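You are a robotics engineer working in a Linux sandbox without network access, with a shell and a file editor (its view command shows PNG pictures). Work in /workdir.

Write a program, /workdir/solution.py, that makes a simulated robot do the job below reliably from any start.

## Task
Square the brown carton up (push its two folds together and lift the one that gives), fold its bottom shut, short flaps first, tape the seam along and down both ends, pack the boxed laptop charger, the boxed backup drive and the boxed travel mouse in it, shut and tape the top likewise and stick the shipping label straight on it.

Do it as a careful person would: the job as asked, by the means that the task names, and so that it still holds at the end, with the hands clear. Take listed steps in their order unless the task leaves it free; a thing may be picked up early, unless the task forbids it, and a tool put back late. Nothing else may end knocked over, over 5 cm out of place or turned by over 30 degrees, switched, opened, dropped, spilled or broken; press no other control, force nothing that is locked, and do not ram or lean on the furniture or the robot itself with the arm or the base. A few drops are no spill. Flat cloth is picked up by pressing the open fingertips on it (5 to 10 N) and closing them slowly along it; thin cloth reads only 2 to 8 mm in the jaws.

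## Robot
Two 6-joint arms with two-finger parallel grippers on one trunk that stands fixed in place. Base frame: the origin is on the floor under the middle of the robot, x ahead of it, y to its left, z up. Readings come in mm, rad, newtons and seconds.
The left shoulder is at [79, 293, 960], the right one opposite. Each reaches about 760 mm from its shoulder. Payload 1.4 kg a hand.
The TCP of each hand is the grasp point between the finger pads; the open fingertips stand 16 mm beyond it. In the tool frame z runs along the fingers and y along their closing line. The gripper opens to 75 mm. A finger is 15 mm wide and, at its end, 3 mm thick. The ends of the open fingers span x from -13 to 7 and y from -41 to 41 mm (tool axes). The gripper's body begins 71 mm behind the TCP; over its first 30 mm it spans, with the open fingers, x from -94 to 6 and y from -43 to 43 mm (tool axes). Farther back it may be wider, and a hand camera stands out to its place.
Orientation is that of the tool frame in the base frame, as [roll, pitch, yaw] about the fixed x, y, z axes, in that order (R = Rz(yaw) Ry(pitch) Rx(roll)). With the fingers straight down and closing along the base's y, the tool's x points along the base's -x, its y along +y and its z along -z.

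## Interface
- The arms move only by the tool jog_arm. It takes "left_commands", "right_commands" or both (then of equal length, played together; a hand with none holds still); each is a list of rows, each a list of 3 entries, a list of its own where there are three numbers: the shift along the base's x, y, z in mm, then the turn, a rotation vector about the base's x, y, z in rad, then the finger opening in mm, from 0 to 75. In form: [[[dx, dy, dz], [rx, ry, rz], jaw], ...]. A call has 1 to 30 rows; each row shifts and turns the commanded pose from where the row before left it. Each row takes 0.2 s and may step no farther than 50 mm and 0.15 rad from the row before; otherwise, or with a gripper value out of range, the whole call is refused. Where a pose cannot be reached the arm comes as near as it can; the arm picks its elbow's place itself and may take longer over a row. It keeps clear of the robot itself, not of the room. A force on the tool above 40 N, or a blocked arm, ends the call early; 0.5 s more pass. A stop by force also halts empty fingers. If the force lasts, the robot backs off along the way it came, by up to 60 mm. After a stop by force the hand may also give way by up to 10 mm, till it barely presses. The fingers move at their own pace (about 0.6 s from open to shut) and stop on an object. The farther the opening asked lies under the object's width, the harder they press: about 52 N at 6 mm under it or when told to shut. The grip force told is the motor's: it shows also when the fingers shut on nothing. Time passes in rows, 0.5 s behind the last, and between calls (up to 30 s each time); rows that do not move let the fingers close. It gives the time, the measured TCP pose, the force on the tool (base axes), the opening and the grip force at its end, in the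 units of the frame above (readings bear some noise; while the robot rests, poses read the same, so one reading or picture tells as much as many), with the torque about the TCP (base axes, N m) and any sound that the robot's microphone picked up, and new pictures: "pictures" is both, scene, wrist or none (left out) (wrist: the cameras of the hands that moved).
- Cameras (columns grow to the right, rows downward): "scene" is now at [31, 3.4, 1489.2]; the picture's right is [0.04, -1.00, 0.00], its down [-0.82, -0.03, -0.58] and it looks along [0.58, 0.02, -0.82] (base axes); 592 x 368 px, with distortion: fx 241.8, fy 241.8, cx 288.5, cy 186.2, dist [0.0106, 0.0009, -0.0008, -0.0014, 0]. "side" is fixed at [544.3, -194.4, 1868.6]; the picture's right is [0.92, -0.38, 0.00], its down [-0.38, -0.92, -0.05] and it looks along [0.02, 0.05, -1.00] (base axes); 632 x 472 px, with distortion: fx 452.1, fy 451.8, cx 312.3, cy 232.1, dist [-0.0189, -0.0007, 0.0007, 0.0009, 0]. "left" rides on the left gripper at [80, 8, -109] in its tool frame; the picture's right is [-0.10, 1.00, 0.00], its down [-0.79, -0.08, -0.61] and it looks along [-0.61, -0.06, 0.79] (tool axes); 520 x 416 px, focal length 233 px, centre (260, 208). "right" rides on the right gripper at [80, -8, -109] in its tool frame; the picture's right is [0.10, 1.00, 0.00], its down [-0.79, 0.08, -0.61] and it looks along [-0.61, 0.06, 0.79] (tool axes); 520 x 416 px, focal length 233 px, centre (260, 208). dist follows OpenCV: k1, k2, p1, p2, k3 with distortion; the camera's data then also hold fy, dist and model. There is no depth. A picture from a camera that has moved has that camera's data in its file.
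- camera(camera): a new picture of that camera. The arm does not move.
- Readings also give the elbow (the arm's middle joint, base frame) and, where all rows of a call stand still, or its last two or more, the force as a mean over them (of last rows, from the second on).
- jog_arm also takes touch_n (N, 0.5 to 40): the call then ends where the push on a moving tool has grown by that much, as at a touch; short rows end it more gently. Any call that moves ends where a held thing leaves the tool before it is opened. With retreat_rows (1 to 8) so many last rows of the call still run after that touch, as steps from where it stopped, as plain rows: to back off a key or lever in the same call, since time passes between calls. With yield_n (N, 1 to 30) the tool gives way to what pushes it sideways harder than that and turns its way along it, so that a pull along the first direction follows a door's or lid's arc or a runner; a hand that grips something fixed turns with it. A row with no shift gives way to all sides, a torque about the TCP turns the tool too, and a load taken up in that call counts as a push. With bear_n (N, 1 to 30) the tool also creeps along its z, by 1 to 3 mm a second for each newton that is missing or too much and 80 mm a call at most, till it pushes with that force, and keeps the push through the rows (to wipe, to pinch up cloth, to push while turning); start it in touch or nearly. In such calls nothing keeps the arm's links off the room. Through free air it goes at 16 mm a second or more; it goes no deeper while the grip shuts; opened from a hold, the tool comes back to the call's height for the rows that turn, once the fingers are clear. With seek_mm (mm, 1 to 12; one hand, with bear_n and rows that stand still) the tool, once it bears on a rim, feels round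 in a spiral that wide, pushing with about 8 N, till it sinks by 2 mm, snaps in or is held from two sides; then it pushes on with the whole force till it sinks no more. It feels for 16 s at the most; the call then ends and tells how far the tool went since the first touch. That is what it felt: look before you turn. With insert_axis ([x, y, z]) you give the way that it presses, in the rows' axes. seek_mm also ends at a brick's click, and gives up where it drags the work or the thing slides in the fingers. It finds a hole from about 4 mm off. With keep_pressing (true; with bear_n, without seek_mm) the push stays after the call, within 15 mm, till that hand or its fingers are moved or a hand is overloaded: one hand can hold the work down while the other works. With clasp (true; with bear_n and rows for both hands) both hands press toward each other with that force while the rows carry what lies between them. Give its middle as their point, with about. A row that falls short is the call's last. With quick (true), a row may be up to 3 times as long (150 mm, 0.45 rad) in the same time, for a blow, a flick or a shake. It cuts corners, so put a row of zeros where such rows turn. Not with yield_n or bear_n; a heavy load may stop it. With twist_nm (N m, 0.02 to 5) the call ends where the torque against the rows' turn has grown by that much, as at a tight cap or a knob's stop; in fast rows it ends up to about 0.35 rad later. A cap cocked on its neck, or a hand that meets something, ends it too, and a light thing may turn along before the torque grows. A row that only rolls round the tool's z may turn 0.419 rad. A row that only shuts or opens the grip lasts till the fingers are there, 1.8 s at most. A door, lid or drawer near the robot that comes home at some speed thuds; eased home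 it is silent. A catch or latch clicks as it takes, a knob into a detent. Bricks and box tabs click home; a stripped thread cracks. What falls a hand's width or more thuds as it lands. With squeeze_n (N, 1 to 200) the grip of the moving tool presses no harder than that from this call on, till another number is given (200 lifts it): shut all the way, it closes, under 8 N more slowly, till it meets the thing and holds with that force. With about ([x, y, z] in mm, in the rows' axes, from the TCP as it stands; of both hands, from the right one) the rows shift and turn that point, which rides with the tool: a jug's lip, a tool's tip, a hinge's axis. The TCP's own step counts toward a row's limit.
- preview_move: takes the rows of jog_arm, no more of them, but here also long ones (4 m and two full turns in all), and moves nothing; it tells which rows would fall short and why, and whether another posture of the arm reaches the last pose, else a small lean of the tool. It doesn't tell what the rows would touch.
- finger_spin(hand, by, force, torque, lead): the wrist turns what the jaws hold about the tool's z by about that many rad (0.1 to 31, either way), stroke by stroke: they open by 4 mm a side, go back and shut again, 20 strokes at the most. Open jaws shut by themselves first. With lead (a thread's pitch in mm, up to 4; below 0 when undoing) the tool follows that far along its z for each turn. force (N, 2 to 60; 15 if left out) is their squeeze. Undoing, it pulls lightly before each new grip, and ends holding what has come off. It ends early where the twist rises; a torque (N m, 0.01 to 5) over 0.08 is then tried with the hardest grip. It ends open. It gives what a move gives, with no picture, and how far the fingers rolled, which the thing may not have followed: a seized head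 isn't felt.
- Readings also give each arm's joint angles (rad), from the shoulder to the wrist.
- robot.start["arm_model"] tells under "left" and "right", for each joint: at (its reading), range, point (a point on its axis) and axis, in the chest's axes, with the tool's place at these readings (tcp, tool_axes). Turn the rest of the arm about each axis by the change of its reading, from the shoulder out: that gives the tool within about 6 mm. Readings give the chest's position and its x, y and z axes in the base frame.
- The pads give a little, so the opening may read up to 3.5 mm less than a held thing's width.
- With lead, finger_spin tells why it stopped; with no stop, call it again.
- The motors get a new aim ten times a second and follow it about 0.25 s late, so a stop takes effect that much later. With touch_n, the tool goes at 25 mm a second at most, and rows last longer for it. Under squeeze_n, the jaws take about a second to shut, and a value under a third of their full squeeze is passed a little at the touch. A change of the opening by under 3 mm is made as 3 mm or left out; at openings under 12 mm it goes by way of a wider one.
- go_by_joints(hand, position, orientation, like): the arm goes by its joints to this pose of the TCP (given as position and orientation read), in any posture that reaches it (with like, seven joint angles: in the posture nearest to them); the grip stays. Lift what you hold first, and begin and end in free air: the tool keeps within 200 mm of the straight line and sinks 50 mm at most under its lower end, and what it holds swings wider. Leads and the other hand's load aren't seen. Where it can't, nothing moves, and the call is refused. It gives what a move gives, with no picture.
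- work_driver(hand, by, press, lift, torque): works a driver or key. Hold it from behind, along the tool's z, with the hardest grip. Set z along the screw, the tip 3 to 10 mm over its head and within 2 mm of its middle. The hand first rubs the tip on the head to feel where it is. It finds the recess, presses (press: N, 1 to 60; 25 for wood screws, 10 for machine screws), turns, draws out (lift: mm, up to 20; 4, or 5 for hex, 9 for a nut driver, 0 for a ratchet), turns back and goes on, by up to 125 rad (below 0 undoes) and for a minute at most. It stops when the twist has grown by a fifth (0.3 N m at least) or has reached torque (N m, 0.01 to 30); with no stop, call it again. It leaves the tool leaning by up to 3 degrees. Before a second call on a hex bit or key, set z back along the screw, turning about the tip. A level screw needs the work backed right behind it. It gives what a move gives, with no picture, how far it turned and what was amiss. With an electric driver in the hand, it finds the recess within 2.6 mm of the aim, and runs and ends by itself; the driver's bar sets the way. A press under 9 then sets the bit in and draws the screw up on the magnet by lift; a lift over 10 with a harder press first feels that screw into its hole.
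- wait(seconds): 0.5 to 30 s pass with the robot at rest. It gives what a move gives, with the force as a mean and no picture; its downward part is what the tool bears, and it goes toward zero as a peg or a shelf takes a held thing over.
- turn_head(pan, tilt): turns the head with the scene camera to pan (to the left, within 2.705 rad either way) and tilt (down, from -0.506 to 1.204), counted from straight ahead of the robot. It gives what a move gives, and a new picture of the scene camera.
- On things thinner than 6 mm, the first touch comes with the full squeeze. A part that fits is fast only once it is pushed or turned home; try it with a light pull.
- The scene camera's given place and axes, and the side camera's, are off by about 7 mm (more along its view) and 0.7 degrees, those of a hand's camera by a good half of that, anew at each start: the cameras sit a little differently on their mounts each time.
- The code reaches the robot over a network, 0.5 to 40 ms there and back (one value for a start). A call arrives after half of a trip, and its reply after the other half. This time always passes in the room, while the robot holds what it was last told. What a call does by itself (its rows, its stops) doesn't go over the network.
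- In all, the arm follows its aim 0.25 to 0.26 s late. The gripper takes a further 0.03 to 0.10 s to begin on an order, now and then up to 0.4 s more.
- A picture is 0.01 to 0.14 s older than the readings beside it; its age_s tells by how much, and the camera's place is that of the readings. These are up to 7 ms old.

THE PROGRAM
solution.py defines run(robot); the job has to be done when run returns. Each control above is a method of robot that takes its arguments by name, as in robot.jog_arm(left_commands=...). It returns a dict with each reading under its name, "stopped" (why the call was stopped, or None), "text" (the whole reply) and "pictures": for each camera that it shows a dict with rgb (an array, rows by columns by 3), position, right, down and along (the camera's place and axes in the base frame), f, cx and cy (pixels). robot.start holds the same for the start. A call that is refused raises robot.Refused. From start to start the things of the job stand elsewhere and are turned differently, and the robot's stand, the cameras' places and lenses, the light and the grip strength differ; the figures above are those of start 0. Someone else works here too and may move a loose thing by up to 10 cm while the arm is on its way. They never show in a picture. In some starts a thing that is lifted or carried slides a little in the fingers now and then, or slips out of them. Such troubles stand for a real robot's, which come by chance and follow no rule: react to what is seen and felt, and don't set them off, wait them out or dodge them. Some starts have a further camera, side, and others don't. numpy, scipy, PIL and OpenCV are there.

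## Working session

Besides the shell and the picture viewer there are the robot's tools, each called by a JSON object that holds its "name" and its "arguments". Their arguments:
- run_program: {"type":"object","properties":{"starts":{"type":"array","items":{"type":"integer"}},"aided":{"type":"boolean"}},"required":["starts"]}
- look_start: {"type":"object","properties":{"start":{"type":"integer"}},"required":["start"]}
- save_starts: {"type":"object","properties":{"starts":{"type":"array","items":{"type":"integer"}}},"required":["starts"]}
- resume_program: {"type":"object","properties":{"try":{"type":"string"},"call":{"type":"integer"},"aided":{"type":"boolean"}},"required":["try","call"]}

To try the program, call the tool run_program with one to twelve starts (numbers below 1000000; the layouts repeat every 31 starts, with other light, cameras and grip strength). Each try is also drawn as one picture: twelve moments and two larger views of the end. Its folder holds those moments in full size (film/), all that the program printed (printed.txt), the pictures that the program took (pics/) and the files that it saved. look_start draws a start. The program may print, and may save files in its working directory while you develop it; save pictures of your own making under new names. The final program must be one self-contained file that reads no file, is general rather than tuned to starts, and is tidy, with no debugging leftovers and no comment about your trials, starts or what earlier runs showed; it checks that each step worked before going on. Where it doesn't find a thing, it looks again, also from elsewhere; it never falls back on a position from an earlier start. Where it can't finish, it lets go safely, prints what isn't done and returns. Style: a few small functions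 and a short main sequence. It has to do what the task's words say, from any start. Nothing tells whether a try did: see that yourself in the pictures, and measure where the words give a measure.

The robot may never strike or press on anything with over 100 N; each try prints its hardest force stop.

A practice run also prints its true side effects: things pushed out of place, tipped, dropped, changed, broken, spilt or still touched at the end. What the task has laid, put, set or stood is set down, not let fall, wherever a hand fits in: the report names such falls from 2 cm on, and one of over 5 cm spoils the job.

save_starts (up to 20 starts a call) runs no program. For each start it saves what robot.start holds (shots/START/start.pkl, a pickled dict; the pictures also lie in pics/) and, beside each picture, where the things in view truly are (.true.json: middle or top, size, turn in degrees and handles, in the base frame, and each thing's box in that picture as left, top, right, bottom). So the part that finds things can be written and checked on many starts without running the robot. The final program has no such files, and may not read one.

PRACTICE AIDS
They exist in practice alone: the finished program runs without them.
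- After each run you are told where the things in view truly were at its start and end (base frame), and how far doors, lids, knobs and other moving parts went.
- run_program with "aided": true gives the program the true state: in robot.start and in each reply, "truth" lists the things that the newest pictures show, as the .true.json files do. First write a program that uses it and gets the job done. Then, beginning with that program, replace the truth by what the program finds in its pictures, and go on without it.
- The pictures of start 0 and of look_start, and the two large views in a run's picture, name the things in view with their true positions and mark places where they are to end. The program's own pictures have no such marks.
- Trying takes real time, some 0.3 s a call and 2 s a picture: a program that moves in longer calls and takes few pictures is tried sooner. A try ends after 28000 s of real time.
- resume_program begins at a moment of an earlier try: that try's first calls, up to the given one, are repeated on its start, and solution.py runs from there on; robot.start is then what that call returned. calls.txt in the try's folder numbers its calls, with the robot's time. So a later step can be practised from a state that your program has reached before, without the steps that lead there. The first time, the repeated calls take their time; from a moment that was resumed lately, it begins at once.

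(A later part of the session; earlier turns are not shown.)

{"name": "run_program", "arguments": {"starts": [0,3,5,17,22,1,8,13,25,28], "aided": true}}

```text
start 0: the program ran to its end; ended at 232 s after 112 calls; force stops 1, the hardest at 42 N; side effects: carton right is still touched; carton back is still touched; carton left is still touched; picture: runs/112_start0/film.png
truly, at the start (base frame, mm): brown carton middle [526.0, -158.0, 742.0], turned -86.0 degrees; boxed laptop charger middle [401.0, 106.0, 757.0], turned 69.0 degrees; brown carton inside top [486.0, -161.0, 818.0], turned -86.0 degrees; boxed backup drive middle [509.0, 51.0, 752.0], turned 73.0 degrees; boxed travel mouse middle [490.0, 237.0, 758.0], turned 179.0 degrees; shipping label middle [607.0, 66.0, 815.0], turned -94.0 degrees; brown carton left bottom flap middle [444.0, -134.0, 748.0], turned to 0.0 degrees (shut 90.0, open 0.0); brown carton front bottom flap middle [442.0, -165.0, 742.0], turned to 0.0 degrees (shut 90.0, open 0.0); brown carton back bottom flap middle [454.0, -314.0, 751.0], turned to 0.0 degrees (shut 90.0, open 0.0); brown carton left wall middle [523.0, -128.0, 748.0], turned to 2.0 degrees (shut 90.0, open 0.0); label feeder middle [633.0, 64.0, 777.0], turned -94.0 degrees; brown carton back wall middle [537.0, -308.0, 751.0], turned to 178.0 degrees (shut 90.0, open 0.0); brown carton left top flap middle [603.0, -122.0, 748.0], turned to 0.0 degrees (shut 90.0, open 0.0); brown carton front top flap middle [609.0, -152.0, 742.0], turned to 0.0 degrees (shut 90.0, open 0.0); brown carton back top flap middle [621.0, -301.0, 751.0], turned to 0.0 degrees (shut 90.0, open 0.0)
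truly, at the end (base frame, mm): brown carton middle [469.0, -147.0, 769.0], turned -81.0 degrees; boxed laptop charger middle [401.0, 106.0, 757.0], turned 69.0 degrees; brown carton inside top [428.0, -133.0, 844.0], turned -81.0 degrees; boxed backup drive middle [509.0, 51.0, 752.0], turned 73.0 degrees; boxed travel mouse middle [490.0, 237.0, 758.0], turned 179.0 degrees; shipping label middle [607.0, 66.0, 815.0], turned -94.0 degrees; brown carton right wall middle [492.0, -291.0, 858.0], turned to 40.1 degrees (shut 90.0, open 0.0); brown carton back wall middle [484.0, -231.0, 895.0], turned to 139.9 degrees (shut 90.0, open 0.0); brown carton left wall middle [461.0, -87.0, 806.0], turned to 40.1 degrees (shut 90.0, open 0.0); brown carton right bottom flap middle [413.0, -303.0, 859.0], turned to -0.0 degrees (shut 90.0, open 0.0); brown carton left bottom flap middle [382.0, -99.0, 807.0], turned to 0.0 degrees (shut 90.0, open 0.0); brown carton back bottom flap middle [401.0, -243.0, 896.0], turned to 0.0 degrees (shut 90.0, open 0.0); brown carton right top flap middle [571.0, -279.0, 857.0], turned to -0.1 degrees (shut 90.0, open 0.0); brown carton back top flap middle [567.0, -218.0, 894.0], turned to 0.5 degrees (shut 90.0, open 0.0); brown carton front bottom flap middle [387.0, -159.0, 770.0], turned to 0.0 degrees (shut 90.0, open 0.0); brown carton left top flap middle [540.0, -75.0, 805.0], turned to 0.4 degrees (shut 90.0, open 0.0)
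truly, parts that move: brown carton left bottom flap turns from 90 (shut) to 0 (open) degrees: 0 at the start, 0 to 0 on the way, 0 at the end; brown carton front bottom flap turns from 90 (shut) to 0 (open) degrees: 0 at the start, 0 to 0 on the way, 0 at the end; brown carton back bottom flap turns from 90 (shut) to 0 (open) degrees: 0 at the start, 0 to 0 on the way, 0 at the end; brown carton left wall turns from 90 (shut) to 0 (open) degrees: 2 at the start, 2 to 46.9 on the way, 40.1 at the end; brown carton back wall turns from 90 (shut) to 0 (open) degrees: 178 at the start, 133.1 to 178 on the way, 139.9 at the end; brown carton left top flap turns from 90 (shut) to 0 (open) degrees: 0 at the start, 0 to 0.4 on the way, 0.4 at the end; brown carton front top flap turns from 90 (shut) to 0 (open) degrees: 0 at the start, 0 to 0 on the way, 0 at the end; brown carton back top flap turns from 90 (shut) to 0 (open) degrees: 0 at the start, 0 to 0.5 on the way, 0.5 at the end

start 3: the program ran to its end; ended at 244 s after 116 calls; force stops 1, the hardest at 47 N; side effects: carton right is still touched; carton back is still touched; carton left is still touched; picture: runs/112_start3/film.png
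truly, at the start (base frame, mm): brown carton middle [465.0, -90.0, 742.0], turned -64.0 degrees; boxed laptop charger middle [390.0, 225.0, 757.0], turned -94.0 degrees; brown carton inside top [429.0, -108.0, 818.0], turned -64.0 degrees; boxed backup drive middle [496.0, 177.0, 752.0], turned 17.0 degrees; boxed travel mouse middle [379.0, 362.0, 758.0], turned 103.0 degrees; shipping label middle [614.0, 184.0, 815.0], turned -84.0 degrees; brown carton left bottom flap middle [380.0, -98.0, 748.0], turned to 0.0 degrees (shut 90.0, open 0.0); brown carton front bottom flap middle [390.0, -127.0, 742.0], turned to 0.0 degrees (shut 90.0, open 0.0); brown carton left wall middle [452.0, -63.0, 748.0], turned to 2.0 degrees (shut 90.0, open 0.0); label feeder middle [639.0, 187.0, 777.0], turned -84.0 degrees; brown carton back bottom flap middle [456.0, -262.0, 751.0], turned to 0.0 degrees (shut 90.0, open 0.0); brown carton left top flap middle [523.0, -28.0, 748.0], turned to 0.0 degrees (shut 90.0, open 0.0); brown carton front top flap middle [540.0, -53.0, 742.0], turned to 0.0 degrees (shut 90.0, open 0.0); brown carton back wall middle [531.0, -225.0, 751.0], turned to 178.0 degrees (shut 90.0, open 0.0); brown carton back top flap middle [606.0, -188.0, 751.0], turned to 0.0 degrees (shut 90.0, open 0.0)
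truly, at the end (base frame, mm): brown carton middle [458.0, -80.0, 782.0], turned -93.0 degrees; boxed laptop charger middle [390.0, 225.0, 757.0], turned -94.0 degrees; brown carton inside top [420.0, -49.0, 853.0], turned -93.0 degrees; boxed backup drive middle [496.0, 177.0, 752.0], turned 17.0 degrees; boxed travel mouse middle [379.0, 362.0, 758.0], turned 103.0 degrees; shipping label middle [614.0, 184.0, 815.0], turned -84.0 degrees; brown carton right wall middle [450.0, -228.0, 878.0], turned to 25.7 degrees (shut 90.0, open 0.0); brown carton back wall middle [453.0, -179.0, 897.0], turned to 154.3 degrees (shut 90.0, open 0.0); brown carton left wall middle [461.0, -31.0, 801.0], turned to 25.7 degrees (shut 90.0, open 0.0); brown carton right bottom flap middle [370.0, -223.0, 879.0], turned to -0.0 degrees (shut 90.0, open 0.0); brown carton back bottom flap middle [369.0, -174.0, 898.0], turned to 0.0 degrees (shut 90.0, open 0.0); brown carton right top flap middle [530.0, -233.0, 877.0], turned to -0.1 degrees (shut 90.0, open 0.0); brown carton back top flap middle [536.0, -184.0, 896.0], turned to 0.5 degrees (shut 90.0, open 0.0); brown carton left bottom flap middle [381.0, -27.0, 801.0], turned to 0.4 degrees (shut 90.0, open 0.0); brown carton left top flap middle [540.0, -36.0, 800.0], turned to 0.3 degrees (shut 90.0, open 0.0); brown carton front bottom flap middle [374.0, -75.0, 783.0], turned to 0.0 degrees (shut 90.0, open 0.0)
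truly, parts that move: brown carton left bottom flap turns from 90 (shut) to 0 (open) degrees: 0 at the start, 0 to 0.4 on the way, 0.4 at the end; brown carton front bottom flap turns from 90 (shut) to 0 (open) degrees: 0 at the start, 0 to 0 on the way, 0 at the end; brown carton left wall turns from 90 (shut) to 0 (open) degrees: 2 at the start, 2 to 42.6 on the way, 25.7 at the end; brown carton back bottom flap turns from 90 (shut) to 0 (open) degrees: 0 at the start, 0 to 0 on the way, 0 at the end; brown carton left top flap turns from 90 (shut) to 0 (open) degrees: 0 at the start, 0 to 0.3 on the way, 0.3 at the end; brown carton front top flap turns from 90 (shut) to 0 (open) degrees: 0 at the start, 0 to 0 on the way, 0 at the end; brown carton back wall turns from 90 (shut) to 0 (open) degrees: 178 at the start, 137.4 to 178 on the way, 154.3 at the end; brown carton back top flap turns from 90 (shut) to 0 (open) degrees: 0 at the start, 0 to 0.5 on the way, 0.5 at the end

start 5: the program ran to its end; ended at 224 s after 106 calls; force stops 1, the hardest at 47 N; side effects: carton right is still touched; carton back is still touched; carton left is still touched; picture: runs/112_start5/film.png
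truly, at the start (base frame, mm): boxed laptop charger middle [348.0, 81.0, 757.0], turned 114.0 degrees; brown carton inside top [457.0, -115.0, 818.0], turned -114.0 degrees; boxed backup drive middle [493.0, 98.0, 752.0], turned -91.0 degrees; boxed travel mouse middle [414.0, 276.0, 758.0], turned 77.0 degrees; shipping label middle [592.0, 166.0, 815.0], turned -99.0 degrees; brown carton back bottom flap middle [355.0, -234.0, 751.0], turned to 0.0 degrees (shut 90.0, open 0.0); brown carton front bottom flap middle [417.0, -97.0, 742.0], turned to 0.0 degrees (shut 90.0, open 0.0); brown carton right bottom flap middle [346.0, -263.0, 744.0], turned to -0.0 degrees (shut 90.0, open 0.0); brown carton left bottom flap middle [433.0, -71.0, 748.0], turned to 0.0 degrees (shut 90.0, open 0.0); brown carton back wall middle [432.0, -268.0, 751.0], turned to 178.0 degrees (shut 90.0, open 0.0); brown carton left wall middle [506.0, -104.0, 748.0], turned to 2.0 degrees (shut 90.0, open 0.0); brown carton back top flap middle [508.0, -303.0, 751.0], turned to 0.0 degrees (shut 90.0, open 0.0); brown carton front top flap middle [570.0, -166.0, 742.0], turned to 0.0 degrees (shut 90.0, open 0.0); brown carton left top flap middle [578.0, -137.0, 748.0], turned to 0.0 degrees (shut 90.0, open 0.0); label feeder middle [617.0, 163.0, 777.0], turned -99.0 degrees
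truly, at the end (base frame, mm): brown carton middle [459.0, -153.0, 782.0], turned -94.0 degrees; boxed laptop charger middle [348.0, 81.0, 757.0], turned 114.0 degrees; brown carton inside top [423.0, -121.0, 853.0], turned -94.0 degrees; boxed backup drive middle [493.0, 98.0, 752.0], turned -91.0 degrees; boxed travel mouse middle [414.0, 276.0, 758.0], turned 77.0 degrees; shipping label middle [592.0, 166.0, 815.0], turned -99.0 degrees; brown carton right wall middle [450.0, -299.0, 879.0], turned to 26.5 degrees (shut 90.0, open 0.0); brown carton back wall middle [453.0, -249.0, 899.0], turned to 153.5 degrees (shut 90.0, open 0.0); brown carton left wall middle [463.0, -103.0, 802.0], turned to 26.5 degrees (shut 90.0, open 0.0); brown carton right bottom flap middle [370.0, -294.0, 880.0], turned to -0.0 degrees (shut 90.0, open 0.0); brown carton back bottom flap middle [370.0, -243.0, 900.0], turned to 0.0 degrees (shut 90.0, open 0.0); brown carton back top flap middle [537.0, -256.0, 898.0], turned to 0.0 degrees (shut 90.0, open 0.0); brown carton left bottom flap middle [383.0, -97.0, 802.0], turned to 0.4 degrees (shut 90.0, open 0.0); brown carton left top flap middle [543.0, -109.0, 801.0], turned to 0.0 degrees (shut 90.0, open 0.0); brown carton front bottom flap middle [376.0, -147.0, 783.0], turned to 0.0 degrees (shut 90.0, open 0.0); brown carton front top flap middle [543.0, -159.0, 781.0], turned to 0.1 degrees (shut 90.0, open 0.0)
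truly, parts that move: brown carton back bottom flap turns from 90 (shut) to 0 (open) degrees: 0 at the start, 0 to 0 on the way, 0 at the end; brown carton front bottom flap turns from 90 (shut) to 0 (open) degrees: 0 at the start, 0 to 0 on the way, 0 at the end; brown carton right bottom flap turns from 90 (shut) to 0 (open) degrees: -0 at the start, -0 to -0 on the way, -0 at the end; brown carton left bottom flap turns from 90 (shut) to 0 (open) degrees: 0 at the start, 0 to 0.4 on the way, 0.4 at the end; brown carton back wall turns from 90 (shut) to 0 (open) degrees: 178 at the start, 133.3 to 178 on the way, 153.5 at the end; brown carton left wall turns from 90 (shut) to 0 (open) degrees: 2 at the start, 2 to 46.7 on the way, 26.5 at the end; brown carton back top flap turns from 90 (shut) to 0 (open) degrees: 0 at the start, 0 to 0 on the way, 0 at the end; brown carton front top flap turns from 90 (shut) to 0 (open) degrees: 0 at the start, 0 to 0.1 on the way, 0.1 at the end

start 17: the program ran to its end; ended at 262 s after 126 calls; force stops 0; side effects: none; picture: runs/112_start17/film.png
truly, at the start (base frame, mm): boxed laptop charger middle [420.0, 90.0, 757.0], turned -90.0 degrees; brown carton inside top [460.0, -198.0, 818.0], turned -72.0 degrees; boxed backup drive middle [534.0, 77.0, 752.0], turned -148.0 degrees; boxed travel mouse middle [430.0, 212.0, 758.0], turned -159.0 degrees; shipping label middle [651.0, 66.0, 815.0], turned -92.0 degrees; brown carton left bottom flap middle [412.0, -182.0, 748.0], turned to 0.0 degrees (shut 90.0, open 0.0); brown carton front bottom flap middle [418.0, -212.0, 742.0], turned to 0.0 degrees (shut 90.0, open 0.0); brown carton left wall middle [488.0, -157.0, 748.0],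 turned to 2.0 degrees (shut 90.0, open 0.0); brown carton back bottom flap middle [465.0, -354.0, 751.0], turned to 0.0 degrees (shut 90.0, open 0.0); brown carton back wall middle [545.0, -328.0, 751.0], turned to 178.0 degrees (shut 90.0, open 0.0); brown carton left top flap middle [564.0, -132.0, 748.0], turned to 0.0 degrees (shut 90.0, open 0.0); brown carton front top flap middle [577.0, -159.0, 742.0], turned to 0.0 degrees (shut 90.0, open 0.0); brown carton back top flap middle [624.0, -302.0, 751.0], turned to 0.0 degrees (shut 90.0, open 0.0)
truly, at the end (base frame, mm): brown carton middle [463.0, 51.0, 785.0], turned -91.0 degrees; brown carton inside top [424.0, 21.0, 856.0], turned -91.0 degrees; boxed travel mouse middle [430.0, 212.0, 758.0], turned -159.0 degrees; shipping label middle [651.0, 66.0, 815.0], turned -92.0 degrees; brown carton back bottom flap middle [378.0, -99.0, 789.0], turned to 0.1 degrees (shut 90.0, open 0.0); brown carton left bottom flap middle [384.0, 73.0, 831.0], turned to 0.1 degrees (shut 90.0, open 0.0); brown carton back wall middle [462.0, -100.0, 788.0], turned to 156.8 degrees (shut 90.0, open 0.0); brown carton front bottom flap middle [379.0, 52.0, 786.0], turned to 0.0 degrees (shut 90.0, open 0.0); brown carton left wall middle [464.0, 72.0, 830.0], turned to 23.2 degrees (shut 90.0, open 0.0); brown carton right bottom flap middle [381.0, -120.0, 744.0], turned to 0.7 degrees (shut 90.0, open 0.0); brown carton back top flap middle [546.0, -101.0, 786.0], turned to 0.6 degrees (shut 90.0, open 0.0); brown carton left top flap middle [544.0, 71.0, 829.0], turned to -0.3 degrees (shut 90.0, open 0.0); brown carton front top flap middle [547.0, 50.0, 785.0], turned to 1.2 degrees (shut 90.0, open 0.0); label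 feeder middle [676.0, 65.0, 777.0], turned -92.0 degrees
truly, parts that move: brown carton left bottom flap turns from 90 (shut) to 0 (open) degrees: 0 at the start, 0 to 0.1 on the way, 0.1 at the end; brown carton front bottom flap turns from 90 (shut) to 0 (open) degrees: 0 at the start, -0.1 to 0 on the way, 0 at the end; brown carton left wall turns from 90 (shut) to 0 (open) degrees: 2 at the start, 2 to 74.3 on the way, 23.2 at the end; brown carton back bottom flap turns from 90 (shut) to 0 (open) degrees: 0 at the start, 0 to 0.1 on the way, 0.1 at the end; brown carton back wall turns from 90 (shut) to 0 (open) degrees: 178 at the start, 105.7 to 178 on the way, 156.8 at the end; brown carton left top flap turns from 90 (shut) to 0 (open) degrees: 0 at the start, -0.3 to 0 on the way, -0.3 at the end; brown carton front top flap turns from 90 (shut) to 0 (open) degrees: 0 at the start, 0 to 1.4 on the way, 1.2 at the end; brown carton back top flap turns from 90 (shut) to 0 (open) degrees: 0 at the start, 0 to 0.6 on the way, 0.6 at the end

start 22: the program ran to its end; ended at 1456 s after 697 calls; force stops 0; side effects: staff tee was pushed out of place; picture: runs/112_start22/film.png
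truly, at the start (base frame, mm): boxed laptop charger middle [501.0, 95.0, 757.0], turned -127.0 degrees; brown carton inside top [394.0, -63.0, 818.0], turned -136.0 degrees; boxed backup drive middle [570.0, 31.0, 752.0], turned 54.0 degrees; boxed travel mouse middle [585.0, 184.0, 758.0], turned -29.0 degrees; shipping label middle [639.0, -45.0, 815.0], turned -135.0 degrees; brown carton back bottom flap middle [255.0, -134.0, 751.0], turned to 0.0 degrees (shut 90.0, open 0.0); brown carton back wall middle [313.0, -195.0, 751.0], turned to 178.0 degrees (shut 90.0, open 0.0); brown carton right bottom flap middle [236.0, -158.0, 744.0], turned to -0.0 degrees (shut 90.0, open 0.0); brown carton back top flap middle [371.0, -256.0, 751.0], turned to 0.0 degrees (shut 90.0, open 0.0); brown carton front bottom flap middle [364.0, -31.0, 742.0], turned to 0.0 degrees (shut 90.0, open 0.0); brown carton left bottom flap middle [388.0, -13.0, 748.0], turned to 0.0 degrees (shut 90.0, open 0.0); brown carton left wall middle [443.0, -71.0, 748.0], turned to 2.0 degrees (shut 90.0, open 0.0); brown carton front top flap middle [479.0, -152.0, 742.0], turned to 0.0 degrees (shut 90.0, open 0.0); brown carton left top flap middle [498.0, -129.0, 748.0], turned to 0.0 degrees (shut 90.0, open 0.0); label feeder middle [658.0, -63.0, 777.0], turned -135.0 degrees; carton leaflet middle [634.0, -379.0, 873.0], turned -140.0 degrees
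truly, at the end (base frame, mm): brown carton middle [314.0, -157.0, 742.0], turned -93.0 degrees; boxed laptop charger middle [449.0, 148.0, 757.0], turned -124.0 degrees; brown carton inside top [274.0, -155.0, 818.0], turned -93.0 degrees; boxed backup drive middle [508.0, 138.0, 752.0], turned 57.0 degrees; boxed travel mouse middle [574.0, 204.0, 758.0], turned -29.0 degrees; shipping label middle [582.0, 115.0, 815.0], turned -149.0 degrees
truly, parts that move: brown carton back bottom flap turns from 90 (shut) to 0 (open) degrees: 0 at the start, 0 to 0 on the way, 0 at the end; brown carton back wall turns from 90 (shut) to 0 (open) degrees: 178 at the start, 178 to 178 on the way, 178 at the end; brown carton right bottom flap turns from 90 (shut) to 0 (open) degrees: -0 at the start, -0 to -0 on the way, -0 at the end; brown carton back top flap turns from 90 (shut) to 0 (open) degrees: 0 at the start, 0 to 0 on the way, 0 at the end; brown carton front bottom flap turns from 90 (shut) to 0 (open) degrees: 0 at the start, 0 to 0 on the way, 0 at the end; brown carton left bottom flap turns from 90 (shut) to 0 (open) degrees: 0 at the start, 0 to 0.4 on the way, 0.4 at the end; brown carton left wall turns from 90 (shut) to 0 (open) degrees: 2 at the start, 2 to 2 on the way, 2 at the end; brown carton front top flap turns from 90 (shut) to 0 (open) degrees: 0 at the start, 0 to 0 on the way, 0 at the end

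start 1: the program ran to its end; ended at 261 s after 126 calls; force stops 0; side effects: none; picture: runs/112_start1/film.png
truly, at the start (base frame, mm): brown carton middle [450.0, -115.0, 742.0], turned -90.0 degrees; boxed laptop charger middle [350.0, 186.0, 757.0], turned 62.0 degrees; brown carton inside top [410.0, -115.0, 818.0], turned -90.0 degrees; boxed backup drive middle [489.0, 132.0, 752.0], turned -122.0 degrees; boxed travel mouse middle [402.0, 323.0, 758.0], turned 32.0 degrees; shipping label middle [614.0, 120.0, 815.0], turned -90.0 degrees; brown carton left bottom flap middle [370.0, -85.0, 748.0], turned to 0.0 degrees (shut 90.0, open 0.0); brown carton front bottom flap middle [366.0, -115.0, 742.0], turned to 0.0 degrees (shut 90.0, open 0.0); brown carton left wall middle [450.0, -85.0, 748.0], turned to 2.0 degrees (shut 90.0, open 0.0); brown carton back bottom flap middle [366.0, -265.0, 751.0], turned to 0.0 degrees (shut 90.0, open 0.0); brown carton back wall middle [450.0, -265.0, 751.0], turned to 178.0 degrees (shut 90.0, open 0.0); brown carton left top flap middle [530.0, -85.0, 748.0], turned to 0.0 degrees (shut 90.0, open 0.0); brown carton front top flap middle [534.0, -115.0, 742.0], turned to 0.0 degrees (shut 90.0, open 0.0); brown carton back top flap middle [534.0, -265.0, 751.0], turned to 0.0 degrees (shut 90.0, open 0.0); label feeder middle [640.0, 120.0, 777.0], turned -90.0 degrees
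truly, at the end (base frame, mm): brown carton middle [422.0, 71.0, 766.0], turned -84.0 degrees; boxed laptop charger middle [336.0, 224.0, 757.0], turned 36.0 degrees; brown carton inside top [385.0, 49.0, 840.0], turned -84.0 degrees; boxed backup drive middle [489.0, 133.0, 752.0], turned -123.0 degrees; boxed travel mouse middle [402.0, 323.0, 758.0], turned 32.0 degrees; shipping label middle [614.0, 120.0, 815.0], turned -90.0 degrees; brown carton back bottom flap middle [355.0, -86.0, 792.0], turned to 0.2 degrees (shut 90.0, open 0.0); brown carton back wall middle [438.0, -77.0, 792.0], turned to 158.0 degrees (shut 90.0, open 0.0); brown carton right bottom flap middle [362.0, -114.0, 753.0], turned to 0.3 degrees (shut 90.0, open 0.0); brown carton back top flap middle [521.0, -68.0, 792.0], turned to 0.5 degrees (shut 90.0, open 0.0); brown carton right top flap middle [521.0, -97.0, 753.0], turned to 0.2 degrees (shut 90.0, open 0.0); brown carton left bottom flap middle [340.0, 90.0, 804.0], turned to 0.6 degrees (shut 90.0, open 0.0); brown carton front bottom flap middle [339.0, 62.0, 766.0], turned to 0.7 degrees (shut 90.0, open 0.0); brown carton left wall middle [419.0, 99.0, 805.0], turned to 22.0 degrees (shut 90.0, open 0.0); brown carton left top flap middle [499.0, 107.0, 805.0], turned to -0.2 degrees (shut 90.0, open 0.0); brown carton front top flap middle [505.0, 80.0, 766.0], turned to 1.1 degrees (shut 90.0, open 0.0)
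truly, parts that move: brown carton left bottom flap turns from 90 (shut) to 0 (open) degrees: 0 at the start, -0.5 to 0.6 on the way, 0.6 at the end; brown carton front bottom flap turns from 90 (shut) to 0 (open) degrees: 0 at the start, 0 to 1.3 on the way, 0.7 at the end; brown carton left wall turns from 90 (shut) to 0 (open) degrees: 2 at the start, 2 to 77 on the way, 22 at the end; brown carton back bottom flap turns from 90 (shut) to 0 (open) degrees: 0 at the start, 0 to 0.2 on the way, 0.2 at the end; brown carton back wall turns from 90 (shut) to 0 (open) degrees: 178 at the start, 103.1 to 178 on the way, 158 at the end; brown carton left top flap turns from 90 (shut) to 0 (open) degrees: 0 at the start, -0.2 to 0.3 on the way, -0.2 at the end; brown carton front top flap turns from 90 (shut) to 0 (open) degrees: 0 at the start, 0 to 1.2 on the way, 1.1 at the end; brown carton back top flap turns from 90 (shut) to 0 (open) degrees: 0 at the start, 0 to 0.5 on the way, 0.5 at the end

start 8: the program ran to its end; ended at 203 s after 95 calls; force stops 1, the hardest at 50 N; side effects: carton right is still touched; carton back is still touched; carton left is still touched; picture: runs/112_start8/film.png
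truly, at the start (base frame, mm): boxed laptop charger middle [416.0, 116.0, 757.0], turned -70.0 degrees; brown carton inside top [428.0, -145.0, 818.0], turned -101.0 degrees; boxed backup drive middle [539.0, 38.0, 752.0], turned 152.0 degrees; boxed travel mouse middle [456.0, 250.0, 758.0], turned -77.0 degrees; shipping label middle [672.0, 68.0, 815.0], turned -84.0 degrees; brown carton back bottom flap middle [355.0, -283.0, 751.0], turned to 0.0 degrees (shut 90.0, open 0.0); brown carton front bottom flap middle [385.0, -136.0, 742.0], turned to 0.0 degrees (shut 90.0, open 0.0); brown carton left bottom flap middle [395.0, -107.0, 748.0], turned to 0.0 degrees (shut 90.0, open 0.0); brown carton back wall middle [437.0, -300.0, 751.0], turned to 178.0 degrees (shut 90.0, open 0.0); brown carton left wall middle [473.0, -123.0, 748.0], turned to 2.0 degrees (shut 90.0, open 0.0); brown carton back top flap middle [520.0, -316.0, 751.0], turned to 0.0 degrees (shut 90.0, open 0.0); brown carton front top flap middle [549.0, -169.0, 742.0], turned to 0.0 degrees (shut 90.0, open 0.0); brown carton left top flap middle [551.0, -139.0, 748.0], turned to 0.0 degrees (shut 90.0, open 0.0)
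truly, at the end (base frame, mm): brown carton middle [460.0, -140.0, 787.0], turned -96.0 degrees; boxed laptop charger middle [416.0, 116.0, 757.0], turned -70.0 degrees; brown carton inside top [425.0, -103.0, 857.0], turned -96.0 degrees; boxed backup drive middle [539.0, 38.0, 752.0], turned 152.0 degrees; boxed travel mouse middle [456.0, 250.0, 758.0], turned -77.0 degrees; shipping label middle [672.0, 68.0, 815.0], turned -84.0 degrees; brown carton right wall middle [446.0, -286.0, 886.0], turned to 21.7 degrees (shut 90.0, open 0.0); brown carton back wall middle [451.0, -241.0, 899.0], turned to 158.3 degrees (shut 90.0, open 0.0); brown carton left wall middle [465.0, -94.0, 800.0], turned to 21.7 degrees (shut 90.0, open 0.0); brown carton right bottom flap middle [367.0, -278.0, 887.0], turned to -0.0 degrees (shut 90.0, open 0.0); brown carton back bottom flap middle [368.0, -232.0, 900.0], turned to 0.0 degrees (shut 90.0, open 0.0); brown carton back top flap middle [535.0, -249.0, 898.0], turned to 0.0 degrees (shut 90.0, open 0.0); brown carton left bottom flap middle [386.0, -86.0, 801.0], turned to 0.0 degrees (shut 90.0, open 0.0); brown carton left top flap middle [545.0, -103.0, 799.0], turned to 0.0 degrees (shut 90.0, open 0.0); brown carton front bottom flap middle [377.0, -131.0, 788.0], turned to 0.0 degrees (shut 90.0, open 0.0); brown carton front top flap middle [544.0, -149.0, 786.0], turned to 0.1 degrees (shut 90.0, open 0.0)
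truly, parts that move: brown carton back bottom flap turns from 90 (shut) to 0 (open) degrees: 0 at the start, 0 to 0 on the way, 0 at the end; brown carton front bottom flap turns from 90 (shut) to 0 (open) degrees: 0 at the start, 0 to 0 on the way, 0 at the end; brown carton left bottom flap turns from 90 (shut) to 0 (open) degrees: 0 at the start, 0 to 0 on the way, 0 at the end; brown carton back wall turns from 90 (shut) to 0 (open) degrees: 178 at the start, 138.9 to 178 on the way, 158.3 at the end; brown carton left wall turns from 90 (shut) to 0 (open) degrees: 2 at the start, 2 to 41.1 on the way, 21.7 at the end; brown carton back top flap turns from 90 (shut) to 0 (open) degrees: 0 at the start, 0 to 0 on the way, 0 at the end; brown carton front top flap turns from 90 (shut) to 0 (open) degrees: 0 at the start, 0 to 0.1 on the way, 0.1 at the end; brown carton left top flap turns from 90 (shut) to 0 (open) degrees: 0 at the start, 0 to 0 on the way, 0 at the end

start 13: the program ran to its end; ended at 426 s after 233 calls; force stops 0; side effects: none; picture: runs/112_start13/film.png
truly, at the start (base frame, mm): boxed laptop charger middle [324.0, 47.0, 757.0], turned -87.0 degrees; brown carton inside top [420.0, -121.0, 818.0], turned -131.0 degrees; boxed backup drive middle [408.0, 85.0, 752.0], turned -102.0 degrees; boxed travel mouse middle [334.0, 256.0, 758.0], turned -113.0 degrees; shipping label middle [535.0, 115.0, 815.0], turned -72.0 degrees; brown carton back bottom flap middle [288.0, -204.0, 751.0], turned to 0.0 degrees (shut 90.0, open 0.0); brown carton front bottom flap middle [387.0, -92.0, 742.0], turned to 0.0 degrees (shut 90.0, open 0.0); brown carton left bottom flap middle [410.0, -72.0, 748.0], turned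 to 0.0 degrees (shut 90.0, open 0.0); brown carton right bottom flap middle [271.0, -230.0, 744.0], turned to -0.0 degrees (shut 90.0, open 0.0); brown carton back wall middle [351.0, -260.0, 751.0], turned to 178.0 degrees (shut 90.0, open 0.0); brown carton left wall middle [470.0, -125.0, 748.0], turned to 2.0 degrees (shut 90.0, open 0.0); brown carton back top flap middle [414.0, -315.0, 751.0], turned to 0.0 degrees (shut 90.0, open 0.0); label feeder middle [560.0, 123.0, 777.0], turned -72.0 degrees; brown carton front top flap middle [513.0, -203.0, 742.0], turned to 0.0 degrees (shut 90.0, open 0.0); brown carton left top flap middle [530.0, -177.0, 748.0], turned to 0.0 degrees (shut 90.0, open 0.0)
truly, at the end (base frame, mm): brown carton middle [428.0, -253.0, 861.0], turned -34.0 degrees; boxed laptop charger middle [324.0, 47.0, 757.0], turned -87.0 degrees; brown carton inside top [471.0, -189.0, 901.0], turned -34.0 degrees; boxed backup drive middle [408.0, 85.0, 752.0], turned -102.0 degrees; boxed travel mouse middle [334.0, 256.0, 758.0], turned -113.0 degrees; shipping label middle [535.0, 115.0, 815.0], turned -72.0 degrees; brown carton left bottom flap middle [411.0, -150.0, 923.0], turned to 58.4 degrees (shut 90.0, open 0.0); brown carton front bottom flap middle [428.0, -254.0, 945.0], turned to -1.4 degrees (shut 90.0, open 0.0); brown carton left wall middle [385.0, -131.0, 861.0], turned to 87.9 degrees (shut 90.0, open 0.0); brown carton back bottom flap middle [518.0, -130.0, 945.0], turned to 1.7 degrees (shut 90.0, open 0.0); brown carton right bottom flap middle [544.0, -237.0, 934.0], turned to 36.2 degrees (shut 90.0, open 0.0); brown carton back wall middle [519.0, -128.0, 861.0], turned to 92.1 degrees (shut 90.0, open 0.0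); brown carton left top flap middle [384.0, -130.0, 781.0], turned to -1.0 degrees (shut 90.0, open 0.0); brown carton front top flap middle [431.0, -249.0, 778.0], turned to 6.1 degrees (shut 90.0, open 0.0); brown carton right wall middle [562.0, -250.0, 861.0], turned to 87.9 degrees (shut 90.0, open 0.0); brown carton back top flap middle [519.0, -128.0, 778.0], turned to -1.2 degrees (shut 90.0, open 0.0)
truly, parts that move: brown carton back bottom flap turns from 90 (shut) to 0 (open) degrees: 0 at the start, -23.2 to 7.8 on the way, 1.7 at the end; brown carton front bottom flap turns from 90 (shut) to 0 (open) degrees: 0 at the start, -8.9 to 0.5 on the way, -1.4 at the end; brown carton left bottom flap turns from 90 (shut) to 0 (open) degrees: 0 at the start, 0 to 99 on the way, 58.4 at the end; brown carton right bottom flap turns from 90 (shut) to 0 (open) degrees: -0 at the start, -0.1 to 73.1 on the way, 36.2 at the end; brown carton back wall turns from 90 (shut) to 0 (open) degrees: 178 at the start, 45 to 178 on the way, 92.1 at the end; brown carton left wall turns from 90 (shut) to 0 (open) degrees: 2 at the start, 2 to 135 on the way, 87.9 at the end; brown carton back top flap turns from 90 (shut) to 0 (open) degrees: 0 at the start, -1.4 to 1.1 on the way, -1.2 at the end; brown carton front top flap turns from 90 (shut) to 0 (open) degrees: 0 at the start, -3 to 17.5 on the way, 6.1 at the end

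start 25: the program ran to its end; ended at 211 s after 102 calls; force stops 1, the hardest at 44 N; side effects: carton right is still touched; carton back is still touched; carton left is still touched; picture: runs/112_start25/film.png
truly, at the start (base frame, mm): boxed laptop charger middle [453.0, 49.0, 757.0], turned -1.0 degrees; brown carton inside top [529.0, -184.0, 818.0], turned -115.0 degrees; boxed backup drive middle [630.0, 90.0, 752.0], turned -29.0 degrees; boxed travel mouse middle [487.0, 214.0, 758.0], turned -118.0 degrees; shipping label middle [753.0, 65.0, 815.0], turned -94.0 degrees; brown carton front bottom flap middle [489.0, -166.0, 742.0], turned to 0.0 degrees (shut 90.0, open 0.0); brown carton left bottom flap middle [505.0, -140.0, 748.0], turned to 0.0 degrees (shut 90.0, open 0.0); brown carton back bottom flap middle [426.0, -302.0, 751.0], turned to 0.0 degrees (shut 90.0, open 0.0); brown carton right bottom flap middle [417.0, -331.0, 744.0], turned to -0.0 degrees (shut 90.0, open 0.0); brown carton left wall middle [578.0, -174.0, 748.0], turned to 2.0 degrees (shut 90.0, open 0.0); brown carton back wall middle [502.0, -337.0, 751.0], turned to 178.0 degrees (shut 90.0, open 0.0); brown carton left top flap middle [650.0, -207.0, 748.0], turned to 0.0 degrees (shut 90.0, open 0.0); brown carton front top flap middle [641.0, -236.0, 742.0], turned to 0.0 degrees (shut 90.0, open 0.0); brown carton back top flap middle [578.0, -372.0, 751.0], turned to 0.0 degrees (shut 90.0, open 0.0)
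truly, at the end (base frame, mm): brown carton middle [462.0, -159.0, 766.0], turned -92.0 degrees; boxed laptop charger middle [453.0, 49.0, 757.0], turned -1.0 degrees; brown carton inside top [425.0, -140.0, 841.0], turned -92.0 degrees; boxed backup drive middle [630.0, 90.0, 752.0], turned -29.0 degrees; boxed travel mouse middle [487.0, 214.0, 758.0], turned -118.0 degrees; shipping label middle [753.0, 65.0, 815.0], turned -94.0 degrees; brown carton right wall middle [457.0, -306.0, 851.0], turned to 41.3 degrees (shut 90.0, open 0.0); brown carton back wall middle [460.0, -245.0, 891.0], turned to 138.7 degrees (shut 90.0, open 0.0); brown carton left wall middle [465.0, -98.0, 806.0], turned to 41.3 degrees (shut 90.0, open 0.0); brown carton right bottom flap middle [378.0, -302.0, 852.0], turned to -0.0 degrees (shut 90.0, open 0.0); brown carton right top flap middle [537.0, -309.0, 850.0], turned to -0.1 degrees (shut 90.0, open 0.0); brown carton back bottom flap middle [377.0, -242.0, 892.0], turned to 0.0 degrees (shut 90.0, open 0.0); brown carton left bottom flap middle [386.0, -95.0, 807.0], turned to 0.0 degrees (shut 90.0, open 0.0); brown carton left top flap middle [545.0, -102.0, 805.0], turned to 0.4 degrees (shut 90.0, open 0.0); brown carton back top flap middle [544.0, -249.0, 890.0], turned to 0.5 degrees (shut 90.0, open 0.0); brown carton front bottom flap middle [379.0, -155.0, 767.0], turned to 0.0 degrees (shut 90.0, open 0.0)
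truly, parts that move: brown carton front bottom flap turns from 90 (shut) to 0 (open) degrees: 0 at the start, 0 to 0 on the way, 0 at the end; brown carton left bottom flap turns from 90 (shut) to 0 (open) degrees: 0 at the start, 0 to 0 on the way, 0 at the end; brown carton back bottom flap turns from 90 (shut) to 0 (open) degrees: 0 at the start, 0 to 0 on the way, 0 at the end; brown carton right bottom flap turns from 90 (shut) to 0 (open) degrees: -0 at the start, -0 to -0 on the way, -0 at the end; brown carton left wall turns from 90 (shut) to 0 (open) degrees: 2 at the start, 2 to 44.8 on the way, 41.3 at the end; brown carton back wall turns from 90 (shut) to 0 (open) degrees: 178 at the start, 135.2 to 178 on the way, 138.7 at the end; brown carton left top flap turns from 90 (shut) to 0 (open) degrees: 0 at the start, 0 to 0.4 on the way, 0.4 at the end; brown carton front top flap turns from 90 (shut) to 0 (open) degrees: 0 at the start, 0 to 0 on the way, 0 at the end

start 28: the program ran to its end; ended at 278 s after 135 calls; force stops 1, the hardest at 47 N; side effects: carton right is still touched; carton back is still touched; carton left is still touched; picture: runs/112_start28/film.png
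truly, at the start (base frame, mm): brown carton middle [450.0, -103.0, 742.0], turned 5.0 degrees; boxed laptop charger middle [358.0, 155.0, 757.0], turned 96.0 degrees; brown carton inside top [454.0, -142.0, 818.0], turned 5.0 degrees; boxed backup drive middle [485.0, 177.0, 752.0], turned 33.0 degrees; boxed travel mouse middle [436.0, 341.0, 758.0], turned 125.0 degrees; shipping label middle [605.0, 185.0, 815.0], turned -77.0 degrees; brown carton left wall middle [420.0, -106.0, 748.0], turned to 2.0 degrees (shut 90.0, open 0.0); brown carton left bottom flap middle [428.0, -185.0, 748.0], turned to 0.0 degrees (shut 90.0, open 0.0); brown carton left top flap middle [413.0, -26.0, 748.0], turned to 0.0 degrees (shut 90.0, open 0.0); brown carton front bottom flap middle [458.0, -186.0, 742.0], turned to 0.0 degrees (shut 90.0, open 0.0); brown carton front top flap middle [443.0, -19.0, 742.0], turned to 0.0 degrees (shut 90.0, open 0.0); label feeder middle [630.0, 190.0, 777.0], turned -77.0 degrees; brown carton back top flap middle [592.0, -6.0, 751.0], turned to 0.0 degrees (shut 90.0, open 0.0); brown carton back wall middle [600.0, -89.0, 751.0], turned to 178.0 degrees (shut 90.0, open 0.0); brown carton back bottom flap middle [607.0, -173.0, 751.0], turned to 0.0 degrees (shut 90.0, open 0.0)
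truly, at the end (base frame, mm): brown carton middle [451.0, -96.0, 786.0], turned -94.0 degrees; boxed laptop charger middle [358.0, 155.0, 757.0], turned 96.0 degrees; brown carton inside top [415.0, -61.0, 856.0], turned -94.0 degrees; boxed backup drive middle [485.0, 177.0, 752.0], turned 33.0 degrees; boxed travel mouse middle [436.0, 341.0, 758.0], turned 125.0 degrees; shipping label middle [605.0, 185.0, 815.0], turned -77.0 degrees; brown carton right wall middle [441.0, -243.0, 884.0], turned to 22.2 degrees (shut 90.0, open 0.0); brown carton back wall middle [445.0, -197.0, 898.0], turned to 157.9 degrees (shut 90.0, open 0.0); brown carton left wall middle [455.0, -50.0, 800.0], turned to 22.2 degrees (shut 90.0, open 0.0); brown carton right bottom flap middle [362.0, -237.0, 885.0], turned to 0.0 degrees (shut 90.0, open 0.0); brown carton back bottom flap middle [361.0, -191.0, 899.0], turned to 0.0 degrees (shut 90.0, open 0.0); brown carton back top flap middle [529.0, -203.0, 897.0], turned to 0.5 degrees (shut 90.0, open 0.0); brown carton left bottom flap middle [375.0, -44.0, 800.0], turned to 0.0 degrees (shut 90.0, open 0.0); brown carton left top flap middle [535.0, -56.0, 799.0], turned to 0.1 degrees (shut 90.0, open 0.0); brown carton front bottom flap middle [368.0, -90.0, 787.0], turned to 0.0 degrees (shut 90.0, open 0.0); brown carton front top flap middle [535.0, -102.0, 785.0], turned to 0.1 degrees (shut 90.0, open 0.0)
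truly, parts that move: brown carton left wall turns from 90 (shut) to 0 (open) degrees: 2 at the start, 2 to 46.6 on the way, 22.2 at the end; brown carton left bottom flap turns from 90 (shut) to 0 (open) degrees: 0 at the start, 0 to 0 on the way, 0 at the end; brown carton left top flap turns from 90 (shut) to 0 (open) degrees: 0 at the start, 0 to 0.1 on the way, 0.1 at the end; brown carton front bottom flap turns from 90 (shut) to 0 (open) degrees: 0 at the start, 0 to 0 on the way, 0 at the end; brown carton front top flap turns from 90 (shut) to 0 (open) degrees: 0 at the start, 0 to 0.1 on the way, 0.1 at the end; brown carton back top flap turns from 90 (shut) to 0 (open) degrees: 0 at the start, 0 to 0.5 on the way, 0.5 at the end; brown carton back wall turns from 90 (shut) to 0 (open) degrees: 178 at the start, 133.4 to 178 on the way, 157.9 at the end; brown carton back bottom flap turns from 90 (shut) to 0 (open) degrees: 0 at the start, 0 to 0 on the way, 0 at the end
```

```bash
cd /workdir && cat src/62_square.py && tail -12 runs/112_start0/log.txt | cut -c1-260 && tail -12 runs/112_start17/log.txt | cut -c1-260 && tail -12 runs/112_start13/log.txt | cut -c1-260
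```

```text
# ---------------------------------------------------------------- squaring the carton up

def lower_tip(tool, jaw):
    return TIP - (jaw / 2 + 3) * Y * np.sign(tool[2, 1])


def toward_low_fold(pose, slope):
    """Frame of the right hand as it works on the high fold."""
    heading = min(pose[2] + 180, 72)
    return frame(mix(level(heading), -Z, slope), level(heading + 90))


def stop_paths(pose):
    _, u, v = placed(pose)
    for off, place in product((0, 15, 30), (0, -15, 15, -30, 30)):
        tool = frame(mix(mix(u, v, off), -Z, 55), -v)
        foot = on_bench(pose) - (LONG / 2 + 11 + off / 6) * u + place * v
        yield [Aim(foot + up * Z, tool, 0, at=lower_tip(tool, 0)) for up in (70, 6, 0)]


def stop_low_fold(bot):
    """Stand the left fingertips on the bench, as a stop for the low fold."""
    go(bot, 'right', REST)
    before = bot.belief['carton']
    aims = choose(bot, 'left', stop_paths(before), [obstacles(bot, ['carton'])], enough=10)
    go(bot, 'left', aims[0])
    confirm(bot, 'carton', 'left')
    _, low, stop = (carried(aim, before, bot.belief['carton']) for aim in aims)
    bot.move(15, left=low)
    bot.move(5, left=stop._replace(force=-3 * Z))
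    bot.move(left=stop._replace(force=6 * level(before[2]) - 16 * Z))


def crack(bot, push):
    """Push the high fold toward the stop with a finger's edge, and lift it till the carton gives."""
    pose = [*bot.belief['carton'][:3], 2]
    u = level(pose[2])
    high, tool = creases(pose)[2], toward_low_fold(pose, 55)
    under = lower_tip(tool, 0)
    edge, beside = 2 * TIP - under, on_bench(high + 18 * u)
    go(bot, 'right', Aim(beside + 70 * Z, tool, 0, at=under))
    bot.move(15, right=Aim(beside + 6 * Z, tool, at=under))
    bot.move(5, right=Aim(beside - 3 * Z, tool, None, -2 * Z, under))
    height = high[2] + 0.5 + bot.where('right', under).point[2] - BENCH
    for _ in range(4):
        bot.move(12, hold=0, right=Aim(high + 30 * u + Z, tool, at=edge))
        bot.move(7, right=[Aim(high + out * u, tool, at=edge) for out in (25, -20)])
        miss = bot.where('right', edge).point[2] - height
        if abs(miss) < 1.3:
            break
        high[2] -= 0.8 * miss
    for force in (7, 14, push):
        start = bot.where('right', edge).point
        start += np.cross(u, np.cross(bot.aims['right'].point - start, u))
        bot.move(right=Aim(start, tool, None, -force * u - Z, edge))
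    for angle in (8, 14, 20, 26, 36, 46):
        given = np.linalg.norm(bot.where('right', edge).point - start + 360 * u) < 349
        if angle < 30 or given:
            point = start + SHORT * (mix(u, Z, angle) - mix(u, Z, 2))
            bot.move(8, right=Aim(point, tool, None, -(6 if given else push) * mix(u, Z, angle / 2.5), edge))
    bot.move(12, right=Aim(start + 8 * u + 25 * Z, tool, at=edge))
    bot.move(right=Aim(start + 30 * u + 80 * Z, tool, 34, at=edge))
    bot.belief.set('carton', [*pose[:3], 16 if given else 2], [1] * 4, tube_shape)
    glance(bot, ['right'], 'carton', [5, 5, 2, 6], (30, 20, 12, 6, 4))
    bot.note('cracked', given, bot.belief['carton'])
    if bot.belief['carton'][3] < 5:
        raise Trouble('the carton does not give')


def fold_over(bot):
    """Fork the high fold and swing it up and well past square, so that it springs back to square."""
    pose = bot.belief['carton']
    u = level(pose[2])
    foot = creases(pose)[1]

    def fork(angle, force, out=0):
        slope = max(50, np.degrees(np.arccos(0.65 * np.sin(np.radians(angle)))) * (angle > 90))
        tool, jaw = toward_low_fold(pose, slope), np.interp(angle, [30, 65], [34, 48])
        point = foot + (153 - min(29, 4 + angle / 2)) * mix(u, Z, angle) + 2 * mix(-Z, u, angle)
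        return Aim(point + out * u, tool, jaw, force, lower_tip(tool, jaw - 6))
    bot.move(15, right=[fork(pose[3], ZERO, 25), fork(pose[3], ZERO), fork(pose[3], -5 * u)])
    bot.move(10, right=[fork(angle, -5 * u) for angle in np.linspace(pose[3], 75, 5)[1:]]
             + [fork(90, -4 * u - 8 * Z)])
    bot.move(left=bot.shifted('left', -6 * u + 4 * Z, force=ZERO))
    bot.move(left=bot.shifted('left', -70 * u + 100 * Z))
    go(bot, 'left', REST)
    succeeds(partial(bot.move, 10, right=[fork(angle, -2 * u - 11 * Z) for angle in (105, 120, 130, 138)]))
    bot.show('over')
    bot.move(12, right=[fork(angle, -6 * Z) for angle in (125, 110, 95)] + [fork(88, ZERO)])
    bot.move(15, right=bot.shifted('right', 60 * u + 45 * Z))
    bot.belief.mean[bot.belief.slots['carton'][3]] = 87
    watch_carton(bot, [10, 10, 5, 5])


def open_fold(bot, pushes):
    slide_flat(bot)
    stop_low_fold(bot)
    crack(bot, next(pushes))


def square_up(bot):
    persist(bot, 'gun', ['right'], park_gun)
    persist(bot, 'carton', HANDS, open_fold, cycle((22, 25, 28)), tries=6)
    fold_over(bot)


def tip_up(bot, hinge, ahead, place, height):
    """Lift the lying carton by the upper long flap that points at the robot, and stand it on its far end.

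    height is that of the flap's hinge once the carton stands.
    """
    onward, width = level(place[2] - 90), SHORT + 1.5 * BOARD

    def tilted(angle):
        return on_bench(place) + (26 - width / 2) * onward + turn(np.cross(onward, Z), angle) @ (width * onward + height * Z)
    stages = [(hinge - 85 * ahead + 30 * Z, ahead, 35), (hinge - 75 * ahead - 12 * Z, ahead, 32),
              (hinge - 12 * Z, ahead, 32), (hinge, ahead, 32), (hinge + 50 * Z + 10 * ahead, ahead, 55),
              (tilted(35) + 16 * Z, onward, 72), *((tilted(angle), onward, 72) for angle in (31, 20, 11, 1)),
              (tilted(1) + 70 * Z - 45 * onward, onward, 72)]

    def path(lean, side):
        return [Aim(hinge - 42 * mix(way, -Z, slope), frame(mix(mix(way, -Z, slope), np.cross(way, Z), lean),
                                                            side * np.cross(way, Z)), at=ZERO) for hinge, way, slope in stages]
    go(bot, 'left', REST)
    aims = choose(bot, 'right', (path(lean, side) for lean in (0, 15, -15, 30, -30) for side in (1, -1)),
                  [obstacles(bot, ['carton'])], enough=14)
    go(bot, 'right', aims[0]._replace(jaw=75))
    bot.move(15, right=aims[1:4])
    if not 0.7 < bot.grip('right', 0) < 8:
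        raise Trouble('the flap is not in the fingers')
    bot.move(12, right=aims[4])
    bot.move(12, hold=2, right=aims[5])
    bot.move(8, right=aims[6:8])
    bot.grip('right', 30)
    bot.move(8, right=aims[8:10])
    bot.grip('right', 45)
    bot.move(15, right=aims[10])
    bot.belief.set('carton', [*place, 0, 0, 0, 0, -5], [1] * 8, partial(box_shape, height))


def work_place(bot):
    return inboard(bot, np.array([462, -170, 132]), 120)


def watch_carton(bot, slack):
    return watch(bot, 'carton', on_bench(bot.belief['carton'], 90), slack)


def stand_tube(bot):
    """Stand the squared carton on its top flaps; it sways as it is set down."""
    pose, place = bot.belief['carton'], work_place(bot)
    ahead, sway = placed(pose)[2], -30 * level(place[2])
    hinge = np.mean(creases(pose)[2:], 0) + BOARD / 2 * Z - WALL / 2 * ahead
    tip_up(bot, hinge, ahead, place + sway, UPSIDE_DOWN)
    bot.belief.mean[bot.belief.slots['carton'][:3]] = place
    watch_carton(bot, [15, 15, 8, 8, 5, 5, 5, 10])
crack:1278 220 r [ 423 -378  831] e [1 2 0] [ 1 -1  0] F [ 2 -6  1] g0 
crack:1278 221 r [ 423 -361  850] e [-1  3 -1] [1 0 0] F [ 2 -4  1] g0 
crack:1279 224 r [ 420 -415  779] e [1 2 5] [1 0 0] F [-2  2  1] g0 
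crack:1280 225 r [ 418 -438  827] e [ 2  1 -1] [ 1  0 -1] F [0 0 0] g34 
   # fit glance carton 0.35 [ 448.6 -155.7  -96.2   13.8] 
   # cracked True [ 448.6 -155.7  -96.2   13.8]
fold_over:1299 228 r [ 422 -390  778] e [-1  7  2] [2 0 0] F [ 1 -2 -1] g34 
   ? stops so far: 1, the hardest at 42 N
   ? stopped in row 21 (right hand): the force on the tool passed its limit at 42 N (the readings are from after the stop); the commanded pose is now the measured one
  TROUBLE stopped in row 21 (right hand): the force on the tool passed its limit at 42 N (the readings are fro [] [array([ 488, -288,  891])]
FAILED Trouble('stopped in row 21 (right hand): the force on the tool passed its limit at 42 N (the readings are from after the stop); the commanded pose is  [('steps', 139), ('square_up', 1322), ('fold_over', 1300), ('move', 676), ('play', 27), ('play', 742)]
   >  [ 469 -147  769] yaw -81.0 tilt 15  lw=40.1 
watch:1023 247 l [ 425  -10 1049] e [4 1 0] [0 0 1] F [-2  1 -1] g75 
watch:1023 247 r [ 366 -247 1050] e [1 0 2] [ 0 -1 -1] F [0 0 1] g75 
   # fit watch carton 0.25 [467.6 -89.4 -90.1 103. ] 
   > done 1 [463  51 785] yaw -91.0 tilt 23  lw=23.2 
MARK 1 square the carton up call 121 t 248.4
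go:896 253 l [ 440  299 1333] e [ 0 -1 -4] [ 1  1 -1] F [0 1 1] g75 
   # ease right 12 (-18, 34, -100)
go:896 258 r [302 -57 945] e [ 0 -2 -1] [0 1 0] F [ 0 -2  0] g75 
tip_up:1346 260 r [387 -56 910] e [ 0  0 -3] [ 0 -1  0] F [ 0  1 -1] g75 
tip_up:1347 262 r [386 -56 912] e [ 0  0 -2] [0 0 0] F [ 0  1 -1] g0 
FAILED Trouble('the flap is not in the fingers') [('steps', 139), ('stand_tube', 1372), ('tip_up', 1348)]
   >  [463  51 785] yaw -91.0 tilt 23  lw=23.2 
crease_fa:1578 415 l [441 -80 976] e [ 5  2 24] [-6 -3  3] F [1 1 4] g9 
withdraw:1462 416 l [436 -81 960] e [1 1 9] [-2 -2  1] F [0 1 1] g30 
withdraw:1463 417 l [406 -56 958] e [ 1  2 -1] [ 0 -1  0] F [ 0  0 -2] g30 
   > creased [ 428 -253  861] yaw -34.0 tilt 90  bbf=1.7 ftf=6.1 lbf=58.4 lw=87.9 rbf=36.2 
   # ease left 3 (-48, 10, 2)
go:895 420 l [ 313 -121 1051] e [-1  2 -5] [ 2  0 -1] F [ 1 -1  0] g30 
go:896 422 l [ 302 -111  976] e [-1 -1  0] [1 0 0] F [ 0 -1  1] g30 
   # fit glance carton 0.11 [ 485.  -179.9  137.9   -2.8   67.8   65.3   -6.    35.3] ERR along -1.5 across 15.6 yaw -8.2
pinch_fla:1445 425 l [ 366 -177  969] e [0 2 4] [-1 -1  1] F [-1  1  0] g30 
pinch_fla:1446 426 l [ 366 -177  968] e [-1  2  3] [-1  0  0] F [0 0 0] g0 
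FAILED Trouble('the flap is not in the fingers') [('steps', 139), ('shut_long_flaps', 1588), ('pinch_flap', 1447)]
   >  [ 428 -253  861] yaw -34.0 tilt 90  bbf=1.7 ftf=6.1 lbf=58.4 lw=87.9 rbf=36.2 
```

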